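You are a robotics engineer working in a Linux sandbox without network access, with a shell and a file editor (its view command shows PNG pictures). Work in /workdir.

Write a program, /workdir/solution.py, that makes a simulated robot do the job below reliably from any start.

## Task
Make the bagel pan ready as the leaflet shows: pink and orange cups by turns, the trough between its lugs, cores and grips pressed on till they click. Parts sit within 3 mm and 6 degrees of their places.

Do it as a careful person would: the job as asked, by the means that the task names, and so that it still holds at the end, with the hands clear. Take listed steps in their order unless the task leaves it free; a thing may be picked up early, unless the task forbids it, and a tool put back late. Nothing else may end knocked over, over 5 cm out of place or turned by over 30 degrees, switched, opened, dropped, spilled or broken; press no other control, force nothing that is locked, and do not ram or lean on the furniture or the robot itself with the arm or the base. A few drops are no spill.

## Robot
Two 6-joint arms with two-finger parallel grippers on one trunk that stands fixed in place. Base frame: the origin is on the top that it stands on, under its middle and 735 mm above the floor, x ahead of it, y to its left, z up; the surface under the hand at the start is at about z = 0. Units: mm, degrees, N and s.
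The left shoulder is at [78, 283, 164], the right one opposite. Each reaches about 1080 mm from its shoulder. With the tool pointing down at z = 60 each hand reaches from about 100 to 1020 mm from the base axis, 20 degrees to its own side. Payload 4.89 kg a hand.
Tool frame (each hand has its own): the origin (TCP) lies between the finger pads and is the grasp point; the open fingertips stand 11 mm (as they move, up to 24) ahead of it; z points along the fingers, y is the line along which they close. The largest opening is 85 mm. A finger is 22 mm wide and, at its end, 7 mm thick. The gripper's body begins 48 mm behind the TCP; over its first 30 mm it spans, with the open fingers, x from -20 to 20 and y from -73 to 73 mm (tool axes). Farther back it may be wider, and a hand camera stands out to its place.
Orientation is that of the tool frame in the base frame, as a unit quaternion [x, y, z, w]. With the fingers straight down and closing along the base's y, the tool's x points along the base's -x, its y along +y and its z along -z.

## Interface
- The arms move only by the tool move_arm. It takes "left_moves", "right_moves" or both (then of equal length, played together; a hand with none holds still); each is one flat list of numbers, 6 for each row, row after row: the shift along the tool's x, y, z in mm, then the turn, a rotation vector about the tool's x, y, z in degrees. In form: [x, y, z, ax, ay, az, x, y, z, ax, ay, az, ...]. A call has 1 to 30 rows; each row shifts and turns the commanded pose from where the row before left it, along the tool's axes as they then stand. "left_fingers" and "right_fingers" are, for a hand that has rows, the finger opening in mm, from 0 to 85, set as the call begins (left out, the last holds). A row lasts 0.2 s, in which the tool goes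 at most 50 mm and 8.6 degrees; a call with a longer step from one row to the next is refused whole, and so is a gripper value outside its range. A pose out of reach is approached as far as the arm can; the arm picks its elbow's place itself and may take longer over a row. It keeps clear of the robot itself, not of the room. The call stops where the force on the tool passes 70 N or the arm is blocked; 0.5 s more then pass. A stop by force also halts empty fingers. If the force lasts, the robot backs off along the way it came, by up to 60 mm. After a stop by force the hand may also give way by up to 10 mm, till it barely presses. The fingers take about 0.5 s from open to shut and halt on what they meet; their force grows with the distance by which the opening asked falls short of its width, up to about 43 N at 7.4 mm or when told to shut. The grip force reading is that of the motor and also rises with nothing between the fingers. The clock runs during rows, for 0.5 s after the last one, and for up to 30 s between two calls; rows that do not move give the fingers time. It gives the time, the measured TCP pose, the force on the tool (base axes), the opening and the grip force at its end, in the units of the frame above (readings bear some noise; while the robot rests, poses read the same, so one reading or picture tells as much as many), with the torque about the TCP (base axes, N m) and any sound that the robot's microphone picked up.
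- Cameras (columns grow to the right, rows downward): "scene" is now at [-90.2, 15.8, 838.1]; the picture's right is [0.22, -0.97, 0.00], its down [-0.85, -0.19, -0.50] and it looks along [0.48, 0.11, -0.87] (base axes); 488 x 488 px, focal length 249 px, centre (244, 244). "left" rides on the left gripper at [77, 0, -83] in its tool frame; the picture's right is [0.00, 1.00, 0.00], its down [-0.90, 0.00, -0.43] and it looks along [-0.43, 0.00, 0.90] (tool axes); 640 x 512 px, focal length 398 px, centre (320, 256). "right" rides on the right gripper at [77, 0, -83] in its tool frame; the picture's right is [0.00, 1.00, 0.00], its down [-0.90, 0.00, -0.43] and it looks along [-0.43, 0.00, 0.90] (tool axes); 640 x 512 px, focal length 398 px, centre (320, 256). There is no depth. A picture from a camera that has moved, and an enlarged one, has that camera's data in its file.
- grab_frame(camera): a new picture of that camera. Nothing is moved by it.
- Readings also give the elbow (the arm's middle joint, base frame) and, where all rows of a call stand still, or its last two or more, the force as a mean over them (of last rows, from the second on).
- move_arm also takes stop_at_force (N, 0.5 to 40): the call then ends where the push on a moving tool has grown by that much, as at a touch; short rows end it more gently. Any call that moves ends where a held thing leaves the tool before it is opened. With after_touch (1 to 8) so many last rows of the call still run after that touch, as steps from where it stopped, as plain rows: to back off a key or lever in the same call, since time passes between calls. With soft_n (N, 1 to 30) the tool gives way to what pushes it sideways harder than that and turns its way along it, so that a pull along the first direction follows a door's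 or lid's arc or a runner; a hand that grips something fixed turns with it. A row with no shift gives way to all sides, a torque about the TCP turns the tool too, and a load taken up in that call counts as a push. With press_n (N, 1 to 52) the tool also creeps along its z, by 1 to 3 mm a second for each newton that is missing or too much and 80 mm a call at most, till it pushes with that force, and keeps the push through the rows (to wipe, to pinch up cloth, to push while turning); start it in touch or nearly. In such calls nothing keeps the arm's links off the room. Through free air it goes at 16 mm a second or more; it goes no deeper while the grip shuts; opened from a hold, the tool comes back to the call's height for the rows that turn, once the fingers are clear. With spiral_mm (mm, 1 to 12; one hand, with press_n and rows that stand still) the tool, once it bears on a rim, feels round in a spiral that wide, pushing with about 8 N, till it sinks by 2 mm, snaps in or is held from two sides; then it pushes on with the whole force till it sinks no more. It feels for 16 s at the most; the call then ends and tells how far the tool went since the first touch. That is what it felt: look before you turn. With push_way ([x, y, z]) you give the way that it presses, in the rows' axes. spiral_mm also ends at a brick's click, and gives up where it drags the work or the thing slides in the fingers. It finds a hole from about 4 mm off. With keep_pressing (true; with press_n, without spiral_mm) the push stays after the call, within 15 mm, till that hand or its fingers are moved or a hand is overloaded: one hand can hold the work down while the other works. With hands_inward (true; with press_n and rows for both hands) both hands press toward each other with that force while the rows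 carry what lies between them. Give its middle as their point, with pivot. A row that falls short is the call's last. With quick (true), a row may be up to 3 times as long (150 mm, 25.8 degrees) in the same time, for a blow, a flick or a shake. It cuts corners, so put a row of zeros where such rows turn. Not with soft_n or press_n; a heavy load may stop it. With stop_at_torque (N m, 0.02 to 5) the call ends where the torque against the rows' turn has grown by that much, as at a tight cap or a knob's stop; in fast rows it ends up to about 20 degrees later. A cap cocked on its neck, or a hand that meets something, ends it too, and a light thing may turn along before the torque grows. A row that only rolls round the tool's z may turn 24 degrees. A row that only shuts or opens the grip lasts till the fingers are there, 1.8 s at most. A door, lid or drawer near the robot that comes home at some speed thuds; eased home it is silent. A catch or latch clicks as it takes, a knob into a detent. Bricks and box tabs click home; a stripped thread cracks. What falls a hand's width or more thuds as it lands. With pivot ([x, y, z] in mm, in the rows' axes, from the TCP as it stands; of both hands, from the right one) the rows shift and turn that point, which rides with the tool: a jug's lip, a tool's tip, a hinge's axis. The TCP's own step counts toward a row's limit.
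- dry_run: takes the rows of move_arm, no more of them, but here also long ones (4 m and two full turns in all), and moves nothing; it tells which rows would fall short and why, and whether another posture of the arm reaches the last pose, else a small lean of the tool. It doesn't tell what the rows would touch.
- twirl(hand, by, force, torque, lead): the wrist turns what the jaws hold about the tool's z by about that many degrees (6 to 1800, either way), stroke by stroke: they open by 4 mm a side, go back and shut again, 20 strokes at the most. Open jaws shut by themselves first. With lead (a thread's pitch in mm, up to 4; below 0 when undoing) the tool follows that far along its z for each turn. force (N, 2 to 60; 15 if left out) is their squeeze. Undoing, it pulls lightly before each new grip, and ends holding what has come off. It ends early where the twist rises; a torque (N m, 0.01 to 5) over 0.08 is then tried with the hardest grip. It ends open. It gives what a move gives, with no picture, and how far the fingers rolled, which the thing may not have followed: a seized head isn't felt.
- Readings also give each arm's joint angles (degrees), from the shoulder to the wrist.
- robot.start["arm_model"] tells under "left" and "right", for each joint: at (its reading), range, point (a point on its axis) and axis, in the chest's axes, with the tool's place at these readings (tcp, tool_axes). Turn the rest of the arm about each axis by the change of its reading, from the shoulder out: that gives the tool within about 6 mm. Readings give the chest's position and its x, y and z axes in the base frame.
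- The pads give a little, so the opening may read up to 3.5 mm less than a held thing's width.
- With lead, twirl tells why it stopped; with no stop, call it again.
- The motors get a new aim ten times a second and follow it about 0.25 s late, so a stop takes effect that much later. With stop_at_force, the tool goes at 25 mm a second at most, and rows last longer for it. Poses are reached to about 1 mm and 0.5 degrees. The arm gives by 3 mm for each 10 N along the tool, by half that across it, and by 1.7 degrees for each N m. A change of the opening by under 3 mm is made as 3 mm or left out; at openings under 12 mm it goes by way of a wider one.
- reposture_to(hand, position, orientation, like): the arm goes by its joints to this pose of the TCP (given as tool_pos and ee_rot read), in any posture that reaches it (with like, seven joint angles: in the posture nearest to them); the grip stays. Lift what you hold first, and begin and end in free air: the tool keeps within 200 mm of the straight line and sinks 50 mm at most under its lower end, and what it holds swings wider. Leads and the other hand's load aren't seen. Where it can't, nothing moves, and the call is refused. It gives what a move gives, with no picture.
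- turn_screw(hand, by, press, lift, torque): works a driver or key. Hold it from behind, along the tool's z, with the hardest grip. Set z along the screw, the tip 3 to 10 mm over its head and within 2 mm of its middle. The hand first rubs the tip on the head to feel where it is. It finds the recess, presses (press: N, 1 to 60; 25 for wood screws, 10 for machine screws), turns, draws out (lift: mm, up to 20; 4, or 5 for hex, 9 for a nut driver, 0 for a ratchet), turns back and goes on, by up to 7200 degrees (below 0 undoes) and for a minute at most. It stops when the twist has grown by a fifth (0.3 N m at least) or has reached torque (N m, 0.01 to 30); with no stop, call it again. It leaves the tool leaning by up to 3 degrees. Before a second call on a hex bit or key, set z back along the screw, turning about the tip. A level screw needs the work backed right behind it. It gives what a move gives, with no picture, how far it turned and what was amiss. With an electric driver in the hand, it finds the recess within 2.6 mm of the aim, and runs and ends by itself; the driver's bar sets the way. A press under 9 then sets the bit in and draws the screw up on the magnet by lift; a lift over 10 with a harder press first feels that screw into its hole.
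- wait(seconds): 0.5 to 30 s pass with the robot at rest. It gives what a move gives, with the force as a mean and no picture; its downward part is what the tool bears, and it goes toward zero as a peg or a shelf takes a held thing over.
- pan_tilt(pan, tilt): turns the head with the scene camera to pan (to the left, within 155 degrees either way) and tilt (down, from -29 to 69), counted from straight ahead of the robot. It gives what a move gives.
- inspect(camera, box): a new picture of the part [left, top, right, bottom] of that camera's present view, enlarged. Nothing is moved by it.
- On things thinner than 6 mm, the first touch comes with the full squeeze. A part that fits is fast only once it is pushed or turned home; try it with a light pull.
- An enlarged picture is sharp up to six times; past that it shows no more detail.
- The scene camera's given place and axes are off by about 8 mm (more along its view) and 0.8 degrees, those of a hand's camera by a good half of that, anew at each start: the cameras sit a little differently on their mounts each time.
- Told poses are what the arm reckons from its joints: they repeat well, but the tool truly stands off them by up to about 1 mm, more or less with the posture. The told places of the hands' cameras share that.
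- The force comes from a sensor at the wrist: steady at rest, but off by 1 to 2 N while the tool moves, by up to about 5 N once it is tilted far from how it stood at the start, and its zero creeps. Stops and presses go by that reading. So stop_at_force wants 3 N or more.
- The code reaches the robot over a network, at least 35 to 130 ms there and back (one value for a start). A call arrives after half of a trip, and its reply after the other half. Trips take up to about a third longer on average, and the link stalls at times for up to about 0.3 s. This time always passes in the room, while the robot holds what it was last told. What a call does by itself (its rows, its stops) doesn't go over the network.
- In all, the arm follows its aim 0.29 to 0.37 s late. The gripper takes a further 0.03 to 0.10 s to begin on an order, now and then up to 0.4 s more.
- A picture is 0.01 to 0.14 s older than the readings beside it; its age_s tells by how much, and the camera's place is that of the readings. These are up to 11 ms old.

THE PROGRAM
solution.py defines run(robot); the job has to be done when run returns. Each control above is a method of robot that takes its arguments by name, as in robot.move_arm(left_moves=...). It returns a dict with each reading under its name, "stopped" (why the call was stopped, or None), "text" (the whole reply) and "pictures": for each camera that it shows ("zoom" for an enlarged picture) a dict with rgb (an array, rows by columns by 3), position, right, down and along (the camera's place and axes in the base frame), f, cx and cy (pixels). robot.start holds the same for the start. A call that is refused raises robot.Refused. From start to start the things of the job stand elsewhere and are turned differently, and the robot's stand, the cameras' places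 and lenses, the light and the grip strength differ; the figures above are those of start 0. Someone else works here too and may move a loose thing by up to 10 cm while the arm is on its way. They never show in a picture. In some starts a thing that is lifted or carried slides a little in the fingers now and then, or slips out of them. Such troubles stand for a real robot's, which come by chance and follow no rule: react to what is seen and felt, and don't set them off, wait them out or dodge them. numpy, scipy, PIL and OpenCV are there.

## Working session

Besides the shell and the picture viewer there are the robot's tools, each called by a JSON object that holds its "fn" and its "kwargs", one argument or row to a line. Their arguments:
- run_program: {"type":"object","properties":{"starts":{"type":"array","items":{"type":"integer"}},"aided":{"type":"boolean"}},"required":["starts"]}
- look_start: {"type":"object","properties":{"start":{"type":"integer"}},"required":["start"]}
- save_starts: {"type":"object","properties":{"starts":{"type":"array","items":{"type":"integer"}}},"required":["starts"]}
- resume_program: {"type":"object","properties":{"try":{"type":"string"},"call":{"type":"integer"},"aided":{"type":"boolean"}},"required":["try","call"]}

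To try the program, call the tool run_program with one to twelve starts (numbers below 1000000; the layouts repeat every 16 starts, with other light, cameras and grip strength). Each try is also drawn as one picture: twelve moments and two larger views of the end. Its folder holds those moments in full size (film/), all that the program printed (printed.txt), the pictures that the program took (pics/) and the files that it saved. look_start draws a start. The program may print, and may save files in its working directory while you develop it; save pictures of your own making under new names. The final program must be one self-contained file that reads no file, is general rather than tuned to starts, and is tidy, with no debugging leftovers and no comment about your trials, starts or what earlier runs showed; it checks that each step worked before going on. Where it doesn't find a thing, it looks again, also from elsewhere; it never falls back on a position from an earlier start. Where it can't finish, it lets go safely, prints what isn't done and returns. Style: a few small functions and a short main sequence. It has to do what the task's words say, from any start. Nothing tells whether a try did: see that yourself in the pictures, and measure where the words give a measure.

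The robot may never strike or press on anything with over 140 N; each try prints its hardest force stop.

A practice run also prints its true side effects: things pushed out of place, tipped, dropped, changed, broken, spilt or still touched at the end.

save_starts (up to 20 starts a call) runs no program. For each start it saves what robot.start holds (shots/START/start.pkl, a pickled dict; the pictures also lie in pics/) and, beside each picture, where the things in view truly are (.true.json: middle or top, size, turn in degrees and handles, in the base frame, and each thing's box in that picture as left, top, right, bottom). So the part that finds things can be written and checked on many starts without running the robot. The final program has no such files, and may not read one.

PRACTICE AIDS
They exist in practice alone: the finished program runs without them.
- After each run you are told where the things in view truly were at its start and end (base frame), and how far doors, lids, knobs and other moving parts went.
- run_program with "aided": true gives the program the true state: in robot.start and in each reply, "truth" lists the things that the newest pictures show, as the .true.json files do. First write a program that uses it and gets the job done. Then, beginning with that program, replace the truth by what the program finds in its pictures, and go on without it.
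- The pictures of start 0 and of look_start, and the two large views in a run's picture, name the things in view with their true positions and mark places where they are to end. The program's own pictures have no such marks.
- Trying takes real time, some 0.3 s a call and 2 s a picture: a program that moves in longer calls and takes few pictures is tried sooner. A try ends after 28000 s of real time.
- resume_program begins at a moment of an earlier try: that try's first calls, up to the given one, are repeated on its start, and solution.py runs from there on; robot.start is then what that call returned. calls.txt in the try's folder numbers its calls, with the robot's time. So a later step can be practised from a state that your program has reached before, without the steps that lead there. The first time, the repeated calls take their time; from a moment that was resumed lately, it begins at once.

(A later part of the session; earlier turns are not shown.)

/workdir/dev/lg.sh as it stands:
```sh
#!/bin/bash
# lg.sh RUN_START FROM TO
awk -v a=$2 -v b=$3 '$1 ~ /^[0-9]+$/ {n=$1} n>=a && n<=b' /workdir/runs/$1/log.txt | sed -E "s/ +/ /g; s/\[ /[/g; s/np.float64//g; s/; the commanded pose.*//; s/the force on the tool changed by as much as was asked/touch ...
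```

```bash
cd /workdir && dev/lg.sh 031_start83 58 112 200
```

```text
58 t76.2 right n12 {stop: 7} [265.5, -274.6, 32.4] F [-0.8, -0.3, -0.3] w 38.9 0.0
59 t77.6 right n3 {f: 0.0} [265.5, -274.6, 32.5] F [-0.9, -0.4, 0.1] w 28.1 39.8
60 t78.9 right n3 {f: 0.0} [265.5, -274.6, 32.5] F [-0.8, -0.3, 0.0] w 28.1 39.7
61 t80.3 right n4 {} [265.5, -274.2, 86.8] F [-1.0, 0.0, -1.7] w 28.1 40.3
63 t82.8 right n9 {} [238.1, 7.6, 86.5] F [-0.8, -0.7, -1.3] w 28.1 39.9
64 look right [238.76 7.77 86.5 92.18 20.01] steam trough [238.0, 1.0, 66.0] yaw -88.0 tilt 0 rel [-0.84 0.4 21.52]
65 t85.6 right n9 {stop: 7} [238.6, 7.6, 48.6] F [-0.7, -0.3, -0.7] w 28.1 40.1
66 t87.5 right n13 {stop: 4} [238.3, 7.8, 43.0] F [-1.4, 0.4, 0.6] w 28.1 39.7 stopped in row 7 : touch
insert trough (0, 0) [-0.2 -0.03 6.5 0.1 0.28] False
67 t89.0 right n4 {} [238.0, 7.2, 86.5] F [-0.7, -0.2, -2.0] w 28.1 39.3
69 t90.1 right n2 {} [239.1, 8.4, 86.6] F [-0.6, -0.3, -1.6] w 28.1 39.9
70 look right [238.68 8. 86.53 91.98 19.86] steam trough [239.0, 2.0, 66.0] yaw -88.0 tilt 0 rel [-0.87 0.13 21.55]
71 t92.8 right n9 {stop: 7} [238.8, 7.6, 48.4] F [-0.8, -0.1, -0.5] w 28.1 40.1
72 t94.5 right n13 {stop: 4} [239.0, 8.1, 43.4] F [-1.2, -0.4, 0.2] w 28.1 39.5 stopped in row 5 : touch
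insert trough (0, 0) [0.41 0.26 6.9 -0.24 -0.03] False
73 t95.9 right n4 {} [238.9, 7.5, 86.6] F [-1.0, 0.1, -1.5] w 28.1 39.7
75 t97.0 right n2 {} [238.8, 7.5, 86.3] F [-0.9, 0.2, -1.3] w 28.1 39.7
76 look right [238.65 7.74 86.44 92.12 19.99] steam trough [239.0, 1.0, 66.0] yaw -88.0 tilt 0 rel [-0.82 0.12 21.3 ]
77 t99.8 right n9 {stop: 7} [240.0, 7.7, 48.4] F [-0.9, 0.1, -0.2] w 28.1 40.3
78 t101.5 right n13 {stop: 4} [240.0, 7.9, 43.5] F [-1.1, 0.2, 0.0] w 28.1 39.5 stopped in row 6 : touch
insert trough (1.3, 0) [1.31 0.05 7. 0.29 -0.11] False
79 t102.9 right n4 {} [239.9, 7.2, 86.5] F [-1.0, 0.1, -1.1] w 28.1 40.0
81 t104.0 right n2 {} [238.8, 8.3, 86.2] F [-1.1, -0.3, -1.4] w 28.1 39.9
82 look right [238.72 7.99 86.41 91.97 19.99] steam trough [239.0, 2.0, 66.0] yaw -88.0 tilt 0 rel [-0.97 -0.15 21.14]
83 t106.8 right n9 {stop: 7} [236.9, 7.3, 48.0] F [-0.5, 0.2, -0.8] w 28.1 39.5
84 t108.5 right n13 {stop: 4} [237.1, 7.7, 43.4] F [-0.8, 0.0, 0.3] w 28.1 39.9 stopped in row 6 : touch
insert trough (-1.3, 0) [-1.36 -0.15 6.9 -0.33 -0.04] False
85 t109.7 right n4 {} [236.9, 7.4, 86.3] F [-1.0, -0.3, -0.8] w 0.0 31.7 stopped in row 4 : the held thing left the tool
TROUBLE a part could not be carried to its place
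86 t110.8 right n2 {} [237.1, 7.6, 86.1] F [-1.1, -0.3, -0.6] w 0.0 31.6
87 t112.4 right n3 {f: 35.0} [237.1, 7.6, 86.0] F [-1.2, -0.1, -0.6] w 34.7 0.0
88 t113.5 right n2 {} [237.1, 7.6, 86.1] F [-1.1, -0.1, -0.6] w 34.7 0.0
89 t115.1 right n3 {f: 85.0} [237.0, 7.5, 87.0] F [-0.4, -0.3, -0.9] w 85.1 0.0
90 look right [237. 7.5 86.38 91.92 19.87] bagel pan [238.0, 3.0, 20.0] yaw -88.0 tilt 0 rel [-18.52 -0.64 64.55]
92 t119.0 right n14 {f: 85.0} [308.2, 2.3, 180.3] F [-0.4, 0.0, -0.4] w 85.1 0.0
93 look right [308.28 2.55 180.03 -0.07 24.95] leaflet [469.0, 42.0, 133.0] yaw -90.0 tilt 0 rel [-165.65 40.37 -24.54]
refind [239.23 2.73 0. 2.05 0. ] True
95 t122.6 right n11 {f: 85.0} [369.7, -370.3, 299.9] F [-0.5, 0.1, -0.3] w 85.1 0.0
98 t126.0 left n13 {f: 39.0} [237.8, 2.3, 91.1] F [-0.3, 0.4, 0.2] w 39.2 0.1
MOVE trough left [238.53 1.79 16. 2.49 0. ] [238.53 1.79 37.63 -87.51 0. ] -> [239.23 2.73 16. 2.05 0. ] [239.23 2.73 37.63 -87.95 0. ] (0, 0, 4.0, 0) 13
99 look left [238.31 1.94 91.47 -87.58 0.05] steam trough [238.0, 2.0, 20.0] yaw -87.0 tilt 3 rel [-0.51 0.39 71.1 ]
100 t127.4 left n2 {} [239.5, 1.5, 91.2] F [-0.4, 0.4, 0.3] w 39.2 0.2
101 t130.4 left n12 {stop: 7} [239.2, 1.3, 37.8] F [0.1, 0.4, 0.7] w 39.2 0.1
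102 t131.9 left n3 {f: 0.0} [239.3, 1.3, 37.9] F [0.2, 0.2, 1.0] w 28.1 39.7
103 t133.2 left n3 {f: 0.0} [239.3, 1.3, 37.9] F [0.0, 0.3, 1.0] w 28.1 39.4
104 t134.6 left n4 {} [238.8, 2.0, 92.2] F [-0.1, 0.4, -1.1] w 28.1 40.0
106 t135.7 left n2 {} [239.7, 2.9, 87.5] F [-0.1, 0.3, -0.3] w 28.1 39.7
107 look left [239.38 2.63 87.78 -87.88 -0.05] steam trough [239.0, 3.0, 70.0] yaw -88.0 tilt 4 rel [0.18 -0.69 17.5 ]
108 t138.5 left n9 {stop: 7} [239.2, 2.5, 50.3] F [-0.2, 0.3, 0.2] w 28.1 39.9
109 t141.3 left n13 {stop: 4} [239.3, 2.8, 37.8] F [-0.2, -0.1, 1.4] w 28.1 40.0 stopped in row 12 : touch
insert trough (0, 0) [0.15 0.29 -0.1 0.17 0. ] True
110 t142.6 left n3 {f: 35.0} [239.3, 2.8, 37.8] F [-0.3, 0.0, 0.4] w 34.7 0.1
111 t144.1 left n4 {} [239.3, 2.7, 87.8] F [-0.3, 0.3, -0.1] w 34.7 0.1
112 t145.9 left n3 {f: 85.0} [239.3, 2.6, 87.8] F [-0.2, 0.4, -0.2] w 85.1 0.1
```

```bash
cd /workdir && ls && wc -l src/* && cat src/a_model.py
```

```text
__pycache__
build.sh
dev
final.sh
mont.py
pics
runs
shots
show_truth.py
solution.py
src
src_bak_028
start0
  302 src/a_model.py
  280 src/b_plan.py
  379 src/c_vision.py
  133 src/d_arms.py
  343 src/e_job.py
 1437 total
"""Makes the bagel pan ready: trough, pink and orange cups by turns, cores, grips.

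Lengths are in mm and angles in degrees. A pose is (x, y, z, yaw, pitch), of a tool or of the middle of a thing.
"""
from contextlib import suppress
from dataclasses import dataclass, field, replace

import cv2
import numpy as np
from scipy.ndimage import gaussian_filter1d
from scipy.spatial.transform import Rotation


class Trouble(Exception):
    """A step did not work; the text says why."""


# ---------------------------------------------------------------- the things of the job

UP = np.array([0.0, 0.0, 1.0])
PAN_FLOOR, RIM_TOP, PIN_TOP, TAB_TOP = 4.0, 12.0, 24.0, 40.0
PINS = [(x, y) for x in (60, -60) for y in (88, 0, -88)]
TABS = [(0, 146.5), (0, -146.5)]
LEAFLET = (96.5, 210.0, 265.0)  # half depth, half width and height of the tent
CARRY = 54.0  # all that lies on the table or sits on the pan is lower than this


def ring(half_x, half_y, radius, z, steps=7):
    """Points round a level rectangle with rounded corners."""
    turn = (np.linspace(0, 1, steps) + np.arange(4)[:, None]) * np.pi / 2
    x = np.array([[1], [-1], [-1], [1]]) * (half_x - radius) + radius * np.cos(turn)
    y = np.array([[1], [1], [-1], [-1]]) * (half_y - radius) + radius * np.sin(turn)
    return np.column_stack([x.ravel(), y.ravel(), np.full(x.size, z)])


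def lathe(*profile, steps=9):
    return np.vstack([ring(r, r, r, z, steps) for r, z in profile])


WOOD, CREAM, GREY, ROSE, RUST, TEAL, SCREENED, SHINY = range(8)
# The logarithms of red and of blue over green, less those of the wood, and the mix of colours that shows an edge best.
HUES = np.array([[0, 0], [-0.13, 0.15], [-0.185, 0.28], [0.33, 0.48], [0.62, -0.3], [-0.85, 0.2]], np.float32)
CONTRASTS = {CREAM: (-0.6, 0.6, 0.6), GREY: (-1, 0, 1), ROSE: (0.6, -1, 0.4), RUST: (0.6, -1, 0.4),
             TEAL: (-0.6, 1, -0.4), SHINY: (0.1, 0.1, 0.1)}


@dataclass(eq=False)
class Kind:
    name: str
    hue: int
    half: tuple  # half sizes; z is up when it is fitted
    outline: np.ndarray  # points whose hull is its silhouette
    pitches: tuple  # the ways in which it can rest
    hold: float  # height above its base at which the pads take it
    seats: list  # x, y, height of its base and yaw, in the pan's frame
    entry: float  # how far above its seat it may first meet the pan
    caught: float  # how far above its seat it stops at most once the seat has caught it
    push: float  # force with which it is slid onto its seat
    gives: float = 0.0  # how far the fingers may sink into it
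    clicks: bool = False

    @property
    def round(self):
        return self.half[0] == self.half[1]


PAN_OUTLINE = ring(103.8, 144.8, 18, 10.2)
CUP = ((31.5, 31.5, 12), lathe((23.6, -12), (31.2, 9), (31.8, 10.2), (31.2, 11.5), (30, 12), steps=13), (0, 180), 21)
TROUGH = Kind("trough", GREY, (14, 60, 12), ring(13.8, 59.8, 5, 12), (0,), 19, [(0, 0, PAN_FLOOR, 0)], 7, 1.8, 4)
PINK = Kind("pink cup", ROSE, *CUP, [(*p, PAN_FLOOR, 0) for p in PINS[1::2]], 20, 19.2, 3, 25)
ORANGE = Kind("orange cup", RUST, *CUP, [(*p, PAN_FLOOR, 0) for p in PINS[::2]], 20, 19.2, 3, 25)
CORE = Kind("core", CREAM, (9.5, 9.5, 17), lathe((9.5, -17), (9.5, 0), (9, 11.3), (7.5, 15.1), (4.1, 17.1), steps=7),
            (0, 90), 25, [(*p, 8.3, 0) for p in PINS], 16, 8, 8, clicks=True)
GRIP = Kind("grip", TEAL, (9, 31, 13),
            np.vstack([ring(4.8 + r, 26.8 + r, r, s * (8.8 + h), 4)
                       for r, h in ((4, 0), (3.5, 2), (2, 3.5), (0, 4)) for s in (1, -1)]),
            (0, 90, 180), 19, [(*p, 22, 90) for p in TABS], 18, 9, 8, clicks=True)
KINDS = (TROUGH, PINK, ORANGE, CORE, GRIP)  # in the leaflet's order


def wrap(angle, period=360):
    return (angle + period / 2) % period - period / 2


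def axes(poses):
    """The axes of a thing at these poses, as columns."""
    yaw, pitch = np.radians(poses[..., 3]), np.radians(poses[..., 4])
    x = np.stack([np.cos(yaw) * np.cos(pitch), np.sin(yaw) * np.cos(pitch), -np.sin(pitch)], -1)
    y = np.stack([-np.sin(yaw), np.cos(yaw), 0 * yaw], -1)
    return np.stack([x, y, np.cross(x, y)], -1)


def tool_axes(poses):
    """The axes of a tool at these poses: pitch 0 points down, and more pitch lifts the camera's side."""
    return axes(poses) * [-1, 1, -1]


def placed(points, pose):
    return np.asarray(points) @ axes(pose).T + pose[:3]


def raised(poses, height):
    return poses + np.array([0, 0, height, 0, 0])


def length(start, end):
    """How far apart two poses are, with turns counted in."""
    return np.linalg.norm((end - start) * [1, 1, 1, 1.5, 2], axis=-1)


def block(pose, half_x, half_y, radius, bottom, top, taper=0.0):
    """An upright obstacle; with taper it narrows along its x as it rises."""
    return [pose[0], pose[1], pose[3], half_x, half_y, radius, bottom, top, taper]


@dataclass(eq=False)
class Thing:
    kind: Kind
    pose: np.ndarray  # pitch 0 is upright, 90 on its side, 180 upside down
    seat: tuple = None
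    close: bool = False  # whether its pose comes from a close look

    @property
    def half(self):
        """Half sizes as it lies."""
        return self.kind.half[::-1] if self.pose[4] == 90 else self.kind.half

    def block(self):
        x, y, z = self.half
        return block(self.pose, x, y, x if x == y else 3, 0, self.pose[2] + z)


@dataclass
class Scene:
    """What is known to be on the table."""
    pan: np.ndarray = None
    leaflet: np.ndarray = None
    things: list = field(default_factory=list)
    failed: list = field(default_factory=list)  # tool poses from which a pick came to nothing
    blocked: list = field(default_factory=list)  # hands and tool poses at which an arm met something
    last_seen: dict = field(default_factory=dict)  # for a kind, where a thing of it went missing

    def seat_pose(self, kind, seat):
        x, y, base, yaw = seat
        return np.array([*placed([x, y, base + kind.half[2]], self.pan), self.pan[3] + yaw, 0])

    def move_pan(self, pose):
        """Takes the pan, which looks the same from both sides, and what sits on it to be at this pose."""
        if self.pan is not None:
            pose[3] = self.pan[3] + wrap(pose[3] - self.pan[3], 180)
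        self.pan = pose
        for thing in self.things:
            if thing.seat:
                thing.pose = self.seat_pose(thing.kind, thing.seat)

    def loose(self, kind):
        return [t for t in self.things if t.kind is kind and not t.seat]

    def failures(self, thing):
        return sum(np.linalg.norm(pose[:2] - thing.pose[:2]) < 25 for pose in self.failed)

    def forget(self, thing):
        self.things = [t for t in self.things if t is not thing]
        self.last_seen[thing.kind] = thing.pose

    def open_seats(self, kind):
        return [s for s in kind.seats if not any(t.kind is kind and t.seat == s for t in self.things)]

    def lacks(self, kind):
        return len(self.loose(kind)) < len(self.open_seats(kind))

    def over_pan(self, point, margin=0.0):
        return self.pan is not None and (abs((point[:3] - self.pan[:3]) @ axes(self.pan))[:2]
                                         < np.array([104, 145]) + margin).all()

    def tall_blocks(self):
        """The head's mast, the leaflet, the walls behind and beside it, and the window's sill and frame."""
        blocks = [block(np.zeros(5), 54, 54, 54, 0, 44), block(np.zeros(5), 88, 27, 5, 85, 110)]
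        if self.leaflet is not None:
            depth, width, height = LEAFLET
            x, y = self.leaflet[:2]
            blocks += [block(self.leaflet, depth + 4, width + 4, 0, 0, height + 4, depth / height),
                       block([x + 600, y, 0, 0], 500, 2000, 0, 0, 2000),
                       block([x, y + 1100, 0, 0], 2000, 500, 0, 0, 2000),
                       block([x + 535, y - 1180, 0, 0], 500, 1000, 0, 190, 270),
                       block([x + 570, y - 1180, 0, 0], 500, 1000, 0, 190, 2000)]
        return blocks

    def low_blocks(self, without=()):
        """The pan and the parts."""
        def on_pan(x, y):
            return [*placed([x, y, 0], self.pan), self.pan[3]]
        return ([block(self.pan, 104, 145, 18, 0, PAN_FLOOR)]
                + [block(on_pan(100 * side, 0), 5, 140, 5, 0, RIM_TOP) for side in (1, -1)]
                + [block(on_pan(0, 141 * side), 99, 5, 5, 0, RIM_TOP) for side in (1, -1)]
                + [block(on_pan(*p), 3, 3, 3, 0, PIN_TOP) for p in PINS]
                + [block(on_pan(*p), 24, 2, 0, 0, TAB_TOP) for p in TABS]
                + [t.block() for t in self.things if t not in without])


# ---------------------------------------------------------------- the robot's shape

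SIDE = {"left": 1, "right": -1}
OTHER = {"left": "right", "right": "left"}
PARKED = {hand: np.array([370.0, 370 * side, 300, 0, 0]) for hand, side in SIDE.items()}
FEET = [block([60, 420 * side, 0, 0], 101, 101, 101, 0, 130) for side in SIDE.values()]  # with the robot's margin
POLE = np.array([[*p, 18] for p in np.linspace([8, 0, 50], [-90, 0, 830], 32)])
# Balls (x, y, z, radius) in the tool's frame; those of a finger count from its tip and its pad's face.
FINGER = np.array([[-7.5, 3.3, -4, 4.5], [7.5, 3.3, -4, 4.5], [0, 3.3, -4, 4.5], [-4, 6.5, -13, 8.5],
                   [4, 6.5, -13, 8.5], [-4, 6.5, -26, 8.5], [4, 6.5, -26, 8.5], [-5, 19, -49, 14],
                   [5, 19, -49, 14], [-8, 6, -50, 14], [8, 6, -50, 14]])
HAND = np.array([[0, 50, -58, 25], [0, -50, -58, 25], [0, 22, -78, 30], [0, -22, -78, 30], [82, 0, -93, 24],
                 [55, 0, -102, 20], [-43, 0, -90, 22], [-43, 0, -106, 22], [0, 0, -118, 45], [0, 0, -155, 45],
                 [0, 0, -195, 48], [0, 0, -250, 64]])


def fingertip(opening):
    """How far the fingertips stand ahead of the TCP."""
    return 24.3 - 0.957 * (57.15 - np.sqrt(57.15 ** 2 - max(opening / 2 - 5.1, 0) ** 2))


def hand_balls(*openings):
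    finger = np.vstack([FINGER + [0, opening / 2, fingertip(opening), 0] for opening in openings])
    return np.vstack([finger, finger * [1, -1, 1, 1], HAND])


def in_base(balls, poses):
    centres = balls[:, :3] @ tool_axes(poses).transpose(0, 2, 1) + poses[:, None, :3]
    return np.concatenate([centres, np.broadcast_to(balls[:, 3:], (len(poses), len(balls), 1))], -1)


def chain(start, end, count, radius):
    centres = np.linspace(start, end, count, axis=1)
    return np.concatenate([centres, np.full((*centres.shape[:2], 1), radius)], -1)


def arm_balls(hand, poses):
    """Balls of the wrist, the forearm and the root of an arm at these tool poses, and how far its joints are
    from their limits."""
    side, tool = SIDE[hand], tool_axes(poses)
    base = np.broadcast_to([60.0, 420 * side, 164], (len(poses), 3))
    wrist = poses[:, :3] - 242 * tool[..., 2]
    x, y, _ = (wrist - base).T
    heading = np.arctan2(y, x) + side * np.arcsin(np.minimum(134 / np.hypot(x, y), 1))
    ahead = np.column_stack([np.cos(heading), np.sin(heading), 0 * heading])
    inward = side * np.cross(ahead, UP)
    link = side * np.cross(inward, tool[..., 2])
    link /= np.linalg.norm(link, axis=1, keepdims=True)
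    forearm = wrist - 100 * link - 127 * inward
    out, high = ((forearm - base) * ahead).sum(1), forearm[:, 2] - 164
    span = np.hypot(out, high)
    lift = np.arctan2(high, out) + np.arccos(np.clip((425 ** 2 + span ** 2 - 392 ** 2) / (850 * span), -1, 1))
    elbow = base + 425 * (np.cos(lift)[:, None] * ahead + np.sin(lift)[:, None] * UP)
    roll = np.degrees(np.arccos(np.clip(-(link * tool[..., 0]).sum(1), -1, 1)))
    slack = np.min([span - 175, 790 - span, out, 164 - roll, 160 - abs(np.degrees(heading))], 0)
    root = [chain(base - 60 * UP, base, 2, 63), chain(base + 75 * inward, base + 145 * inward, 2, 63),
            chain(base + 138 * inward, elbow + 138 * inward, 8, 55)[:, 1:]]
    return (chain(wrist, wrist - 110 * link, 3, 50)[:, 1:],
            np.concatenate([chain(elbow, forearm, 7, 55), chain(forearm, forearm + 127 * inward, 3, 50)[:, 1:2]], 1),
            np.concatenate(root, 1), slack)


def all_balls(hand, pose, opening=85):
    *arm, _ = arm_balls(hand, pose[None])
    return np.concatenate([in_base(hand_balls(opening), pose[None]), *arm], 1)[0]


def ball_gaps(balls, others):
    apart = balls[..., :, None, :3] - others[..., None, :, :3]
    return (np.linalg.norm(apart, axis=-1) - balls[..., :, None, 3] - others[..., None, :, 3]).min((-1, -2))


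def block_gaps(balls, blocks):
    x, y, yaw, half_x, half_y, radius, bottom, top, taper = np.array(blocks, float).T
    dx, dy, z = balls[..., :1] - x, balls[..., 1:2] - y, balls[..., 2:3]
    cos, sin = np.cos(np.radians(yaw)), np.sin(np.radians(yaw))
    u = (abs(dx * cos + dy * sin) - half_x + radius + taper * np.minimum(z, top)) / np.hypot(1, taper)
    v = abs(dy * cos - dx * sin) - half_y + radius

    def outside(a, b):
        return np.hypot(np.maximum(a, 0), np.maximum(b, 0)) + np.minimum(np.maximum(a, b), 0)
    return (outside(outside(u, v) - radius, np.maximum(bottom - z, z - top)) - balls[..., 3:]).min((-1, -2))


def clearance(scene, hand, poses, balls, floor=CARRY - 4):
    """Room left at each tool pose, with these balls on the tool; below 0 the pose will not do."""
    wrist, forearm, root, slack = arm_balls(hand, poses)
    end = np.concatenate([in_base(balls, poses), wrist], 1)
    moving = np.concatenate([end, forearm], 1)
    other = all_balls(OTHER[hand], PARKED[OTHER[hand]])
    return np.min([slack, (moving[..., 2] - moving[..., 3]).min(1) - floor, ball_gaps(end, root) - 10,
                   block_gaps(end, FEET), ball_gaps(moving, POLE) - 18, ball_gaps(moving, other) - 25,
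                   block_gaps(moving, scene.tall_blocks()),
                   *(length(poses, pose) - 35 for arm, pose in scene.blocked if arm == hand)], 0)


def unwound(hand, poses):
    """The same poses, with each yaw in the range through which the wrist can roll."""
    x, y, _ = (poses[..., :3] - 242 * tool_axes(poses)[..., 2] - [60, 420 * SIDE[hand], 0]).T
    heading = np.degrees(np.arctan2(y, x) + SIDE[hand] * np.arcsin(np.minimum(134 / np.hypot(x, y), 1)))
    return np.concatenate([poses[..., :3], (heading + wrap(poses[..., 3] - heading))[..., None], poses[..., 4:]], -1)
```

```bash
cd /workdir && cat src/e_job.py
```

```text
# ---------------------------------------------------------------- looking round

OVERVIEWS = ([340, 230, 400, 0, -10], [270, 210, 340, 0, 30], [360, 60, 420, 0, 10])  # of the left hand
LOOKOUTS = [(430, 400), (40, 230), (220, 250), (560, 250), (230, 520), (0, 110), (380, 130), (560, 520), (120, 60)]


def start_up(arms):
    """Parks the hands, finds the leaflet and the pan, and calibrates both cameras on the pan."""
    scene, pictures = arms.scene, {hand: [] for hand in SIDE}
    for hand in SIDE:
        arms.lift(hand, 390)
    for hand in SIDE:
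        arms.go(hand, [raised(PARKED[hand], 90), PARKED[hand]])
    for views in (OVERVIEWS[:2], OVERVIEWS[2:]):
        for hand, side in SIDE.items():
            poses = np.array(views) * [1.0, side, 1, 1, 1]
            pictures[hand] += [arms.look(hand) for pose in poses if arms.travel(hand, [pose])]
        scene.leaflet = find_leaflet(sum(pictures.values(), []))
        if scene.leaflet is not None:
            for picture in sum(pictures.values(), []):
                picture.screen(leaflet_outline(scene.leaflet), 15)
            scene.pan = find_pan(sum(pictures.values(), []))
            if scene.pan is not None:
                break
    else:
        raise Trouble("the leaflet and the pan were not found")
    for hand in ("right", "left"):
        calibrate_hand(arms, hand, pictures[hand])
    for picture in sum(pictures.values(), []):
        track_things(scene, picture)


def calibrate_hand(arms, hand, pictures):
    scene = arms.scene
    for distance in (270, 330, 300):
        for yaw, pitches in ((0, (25, 10, 0)), (-80, (10, 0, 25)), (80, (10, 0, 25)), (0, (-10, 0))):
            yaws = yaw + np.array([0, 15, -15, 30, -30])
            if arms.travel(hand, viewpoints(scene, hand, scene.pan[:3] + 24 * UP, distance, yaws, pitches)):
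                pictures.append(arms.look(hand))
        pan = find_pan(pictures)
        if pan is not None:
            mount, pan, agreement = calibrate(pictures, arms.mounts[hand], pan)
            scene.move_pan(pan)
            if agreement > 0.65 and len(pictures) > 3:
                arms.mounts[hand] = mount
                return
        pictures.clear()
    raise Trouble(f"the {hand} camera could not be calibrated on the pan")


def observe(arms, hand, grasp=None):
    """Brings the loose things up to date with a new picture, and returns those that it shows."""
    return track_things(arms.scene, arms.look(hand, grasp))


def look_at(arms, point, distance, yaw):
    """Observes a point on the table with the nearer hand, if that can get there, and returns the picture."""
    hand = "left" if point[1] > 0 else "right"
    if not arms.travel(hand, viewpoints(arms.scene, hand, np.array([*point[:2], 0.0]), distance, yaw + YAWS)):
        return None
    picture = arms.look(hand)
    track_things(arms.scene, picture)
    return picture


def look_for(arms, kind, yaw=0.0):
    """Looks over the table, part by part, while things of a kind are lacking or only such as could not be picked."""
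    scene = arms.scene
    first = 1 if sum(thing.pose[1] for thing in scene.loose(kind)) > 0 else -1
    for x, y in [(x, y * side) for side in (first, -first) for x, y in LOOKOUTS]:
        if scene.lacks(kind) or min(map(scene.failures, scene.loose(kind)), default=0) > 1:
            look_at(arms, (x, y), 340, yaw - 90 * np.sign(y) * (x < 150))


def look_for_lost(arms, kind, yaw):
    """Looks round the place where a thing went missing, then closer; returns the thing if it lies askew."""
    scene, thing = arms.scene, None
    for distance in (340, 250):
        if not (scene.lacks(kind) and kind in scene.last_seen):
            return None
        picture = look_at(arms, scene.last_seen[kind], distance, yaw)
        thing = picture and stray(picture, scene, kind)
        if thing:
            scene.last_seen[kind] = thing.pose
    return thing if scene.lacks(kind) else None


# ---------------------------------------------------------------- picking and placing

MOST_STEPS, MOST_TROUBLES = 150, 11  # in all, and troubles in a row
NUDGES = [(0, 0), (0, 0), (1.3, 0), (-1.3, 0), (0, 1.3), (0, -1.3)]


def approach(arms, moves):
    """Takes a hand above the thing of the first of these transfers that the arm can make, and returns that one."""
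    for _, move in zip(range(16), (move for move in moves if not move.grasp.refused)):
        grasp = move.grasp
        opening = wide(grasp.thing, grasp.width)
        route = arms.find_route(grasp.hand, grasp.above, hand_balls(85, opening), [grasp.pose])
        grasp.refused = not route
        onward = route and next(routes(arms.scene, grasp.hand, grasp.above, move.hover, grasp.balls()), None)
        if onward and arms.can_follow(grasp.hand, [*route, *onward, move.release]):
            arms.go(grasp.hand, route, opening)
            return move
    return None


def set_out(arms, kind):
    """Chooses the next transfer of a thing of this kind, and takes a hand above that thing."""
    scene = arms.scene
    seat = max(scene.open_seats(kind), key=lambda s: scene.seat_pose(kind, s)[0])
    things = sorted(scene.loose(kind), key=lambda t: (not scene.over_pan(t.pose), scene.failures(t), t.pose[4],
                                                      -np.hypot(t.pose[0] - 60, abs(t.pose[1]) - 420)))
    for plan in (sure_transfers, shifts, direct_transfers, making_room):
        for thing in things:
            if move := approach(arms, plan(scene, thing, seat)):
                return move
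    for thing in things:
        scene.forget(thing)
    raise Trouble(f"no {kind.name} is where a hand can take it")


def aim(arms, grasp):
    """Looks at a thing from above it and returns the grasp that suits it as it lies now."""
    scene, thing, before = arms.scene, grasp.thing, grasp.thing.pose
    if thing not in observe(arms, grasp.hand):
        if thing in scene.things:
            scene.failed.append(grasp.pose)
        scene.forget(thing)
        raise Trouble(f"the {thing.kind.name} is not where it was")
    change = thing.pose - before
    change[3] = wrap(change[3], 360 if before[4] else 180) * (before[4] == 90 or not thing.kind.round)
    thing.pose = before + change
    pose = grasp.pose + change
    pose[:3] = thing.pose[:3] - tool_axes(pose) @ ((before[:3] - grasp.pose[:3]) @ tool_axes(grasp.pose))
    if length(thing.pose, before) > 25 or np.isinf(landing_costs(
            scene, grasp.hand, pose[None], (wide(thing, grasp.width), grasp.width), CARRY, scene.low_blocks([thing]))):
        raise Trouble(f"the {thing.kind.name} has to be taken another way")
    return replace(grasp, pose=pose)


def pick(arms, grasp):
    """Takes a thing and lifts it; returns the grasp as the hand came to stand."""
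    hand, kind = grasp.hand, grasp.thing.kind
    arms.go(hand, [grasp.above])
    arms.lower(hand, grasp.pose, 7, 5)
    if arms.pose(hand)[2] < grasp.pose[2] + 2:
        arms.set_fingers(hand, 0)
    if not (arms.holds(hand) and -5 - kind.gives < arms.opening(hand) - grasp.width < 3):
        arms.scene.failed.append(grasp.pose)
        let_go(arms, grasp, grasp.above[2])
        observe(arms, hand)
        raise Trouble(f"the fingers did not get hold of the {kind.name}")
    arms.scene.forget(grasp.thing)
    miss = (arms.measured(hand)[0] - grasp.pose[:3]) @ tool_axes(grasp.pose)
    grasp = replace(grasp, pose=grasp.pose + [*tool_axes(grasp.pose) @ (miss * [1, 0, 1]), 0, 0])
    if cramped(grasp.thing):
        arms.follow(hand, [grasp.pose + [*axes(grasp.pose * [1, 1, 1, 1, 0]) @ [25, 0, 5], 0, 0]], step=8.0)
    arms.lift(hand, grasp.above[2])
    return grasp


def let_go(arms, grasp, height):
    arms.set_fingers(grasp.hand, loosened(grasp.width))
    arms.lift(grasp.hand, height)
    arms.set_fingers(grasp.hand, 85)


def carry(arms, move):
    """Takes a held thing above its target."""
    if not (move and arms.holds(move.grasp.hand) and arms.travel(move.grasp.hand, [move.hover], move.grasp)):
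        raise Trouble("a part could not be carried to its place")


def line_up(arms, move):
    """Carries a thing over its seat and measures the pan there; returns the transfer that then fits."""
    scene, grasp, seat = arms.scene, move.grasp, move.seat
    hand, kind = grasp.hand, grasp.thing.kind
    for _ in range(4):
        carry(arms, move)
        seen = track_pan(scene, arms.look(hand, grasp))
        if not seen:
            view_pan(arms, hand, grasp)
        target = scene.seat_pose(kind, seat)
        target[3] = move.target[3] + wrap(target[3] - move.target[3], 180) * (not kind.round)
        release = release_poses(grasp, target, [target[3]])[0]
        if length(release, move.release) < (12 if seen else 3):
            move = replace(move, release=release, target=target)
            if not seen:
                carry(arms, move)
            return move
        move = onto_seat(scene, grasp, seat)
    raise Trouble(f"the {kind.name} could not be lined up with its seat")


def view_pan(arms, hand, grasp=None):
    """Finds the pan afresh from high above it, and returns that picture."""
    scene = arms.scene
    for distance, yaw in ((290, 0), (380, 60), (380, -60)):
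        if arms.travel(hand, viewpoints(scene, hand, scene.pan[:3], distance, yaw + YAWS), grasp):
            picture = arms.look(hand, grasp)
            if refind_pan(scene, picture):
                return picture
    raise Trouble("the pan was not found again")


def insert(arms, move, nudge):
    """Lowers a thing into its seat and presses it home if it has to click; tells whether it went in.

    A cup is only set on the tip of its pin: its hole lets it slide down once the fingers stop squeezing it."""
    hand, kind, clicks = move.grasp.hand, move.grasp.thing.kind, arms.clicks
    release = move.release + [*axes(move.target) @ [*nudge, 0], 0, 0]
    met = (arms.lower(hand, raised(release, kind.entry + 5), 7, 5)
           or arms.lower(hand, raised(release, -5), kind.push, 1.5))
    if not met or arms.pose(hand)[2] > release[2] + kind.entry + 2.5:
        raise Trouble(f"the {kind.name} has slid in the fingers, or something is in its way")
    if arms.pose(hand)[2] > release[2] + kind.caught:
        return False
    for force in (22, 32) if kind.clicks else ():
        if arms.clicks == clicks:
            arms.lower(hand, raised(arms.pose(hand), -force / 2), force, 1.5)
    return arms.clicks > clicks or not kind.clicks


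def put_on_seat(arms, move):
    """Fits a held thing, lets it go and checks that it has clicked or is seen on its seat."""
    scene, hand, kind = arms.scene, move.grasp.hand, move.grasp.thing.kind
    for nudge in NUDGES:
        move = line_up(arms, move)
        went_in = insert(arms, move, nudge)
        if went_in or not arms.holds(hand):
            break
        arms.lift(hand, move.hover[2])
    else:
        raise Trouble(f"the {kind.name} does not go onto its seat")
    let_go(arms, move.grasp, move.hover[2])
    thing, picture = Thing(kind, move.target, move.seat), arms.look(hand)
    scene.things.append(thing)
    track_pan(scene, picture)
    if not (went_in if kind.clicks else is_seated(picture, thing)):
        scene.forget(thing)
        raise Trouble(f"the {kind.name} is not on its seat")
    track_things(scene, picture)


def put_on_table(arms, move):
    carry(arms, move)
    hand = move.grasp.hand
    observe(arms, hand, move.grasp)
    if not transfer(arms.scene, move.grasp, move.target, [move.target[3]]):
        raise Trouble("a place on the table is no longer free")
    arms.lower(hand, raised(move.release, -6), 4)
    let_go(arms, move.grasp, move.hover[2])
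    thing = Thing(move.grasp.thing.kind, move.target)
    arms.scene.things.append(thing)
    if thing not in observe(arms, hand):
        arms.scene.forget(thing)


def put_aside(arms, grasp):
    """Puts a thing that is still held back on the table as it lay; failing that, on whatever is under it."""
    scene, hand, thing = arms.scene, grasp.hand, grasp.thing
    arms.lift(hand, grasp.above[2])
    for spot in free_spots(scene, hand, thing):
        with suppress(Trouble):
            if arms.holds(hand):
                return put_on_table(arms, onto_table(scene, grasp, spot, thing.pose[4]))
    if arms.holds(hand):
        arms.lower(hand, raised(arms.pose(hand), grasp.pose[2] - arms.pose(hand)[2]), 4)
    scene.last_seen[thing.kind] = arms.pose(hand)
    let_go(arms, grasp, grasp.above[2])
    observe(arms, hand)


def bring_one(arms, kind, yaw):
    """Brings a thing of this kind onto a seat, or a step nearer to that; tells whether it is on its seat."""
    scene, askew = arms.scene, look_for_lost(arms, kind, yaw)
    if askew and scene.failures(askew) < 4 and (move := approach(arms, clearings(scene, askew))):
        grasp = move.grasp
    else:
        look_for(arms, kind, yaw)
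        move = set_out(arms, kind)
        grasp = aim(arms, move.grasp)
    grasp = pick(arms, grasp)
    move = replace(move, grasp=grasp, release=release_poses(grasp, move.target, [move.target[3]])[0])
    try:
        (put_on_seat if move.seat else put_on_table)(arms, move)
    except Trouble:
        put_aside(arms, grasp)
        raise
    return bool(move.seat)


def review(arms):
    """Looks at the pan as a whole and strikes off the things that no click holds if they are not on their seats."""
    scene = arms.scene
    picture = view_pan(arms, min(SIDE, key=lambda hand: length(arms.pose(hand), scene.pan)))
    fast = [t.seat[:2] for t in scene.things if t.seat and t.kind.clicks]
    for thing in [t for t in scene.things if t.seat and t.seat[:2] not in fast and not is_seated(picture, t)]:
        scene.forget(thing)
    track_things(scene, picture)


def next_kind(scene):
    return next(filter(scene.open_seats, KINDS), None)


def fit_all(arms):
    """Fits the things in the leaflet's order, with a review after each step of it and after each trouble."""
    scene, troubles, doubt = arms.scene, 0, False
    for _ in range(MOST_STEPS):
        kind = next_kind(scene)
        try:
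            if doubt:
                review(arms)
                doubt = False
            elif kind:
                if bring_one(arms, kind, 60.0 * troubles):
                    troubles, doubt = 0, not scene.open_seats(kind)
            else:
                return
        except Trouble:
            troubles, doubt = troubles + 1, not doubt
            if troubles > MOST_TROUBLES:
                raise
    raise Trouble("the job takes too many steps")


def run(robot):
    scene = Scene()
    arms = Arms(robot, scene)
    try:
        start_up(arms)
        for kind in KINDS:
            look_for(arms, kind)
        fit_all(arms)
    except Trouble as trouble:
        left = [f"{len(scene.open_seats(kind))} x {kind.name}" for kind in KINDS if scene.open_seats(kind)]
        print(f"Stopped: {trouble}. Not fitted: {', '.join(left) or 'nothing, but the last check is missing'}.")
    for hand in SIDE:
        with suppress(Trouble):
            arms.travel(hand, [PARKED[hand]])
```

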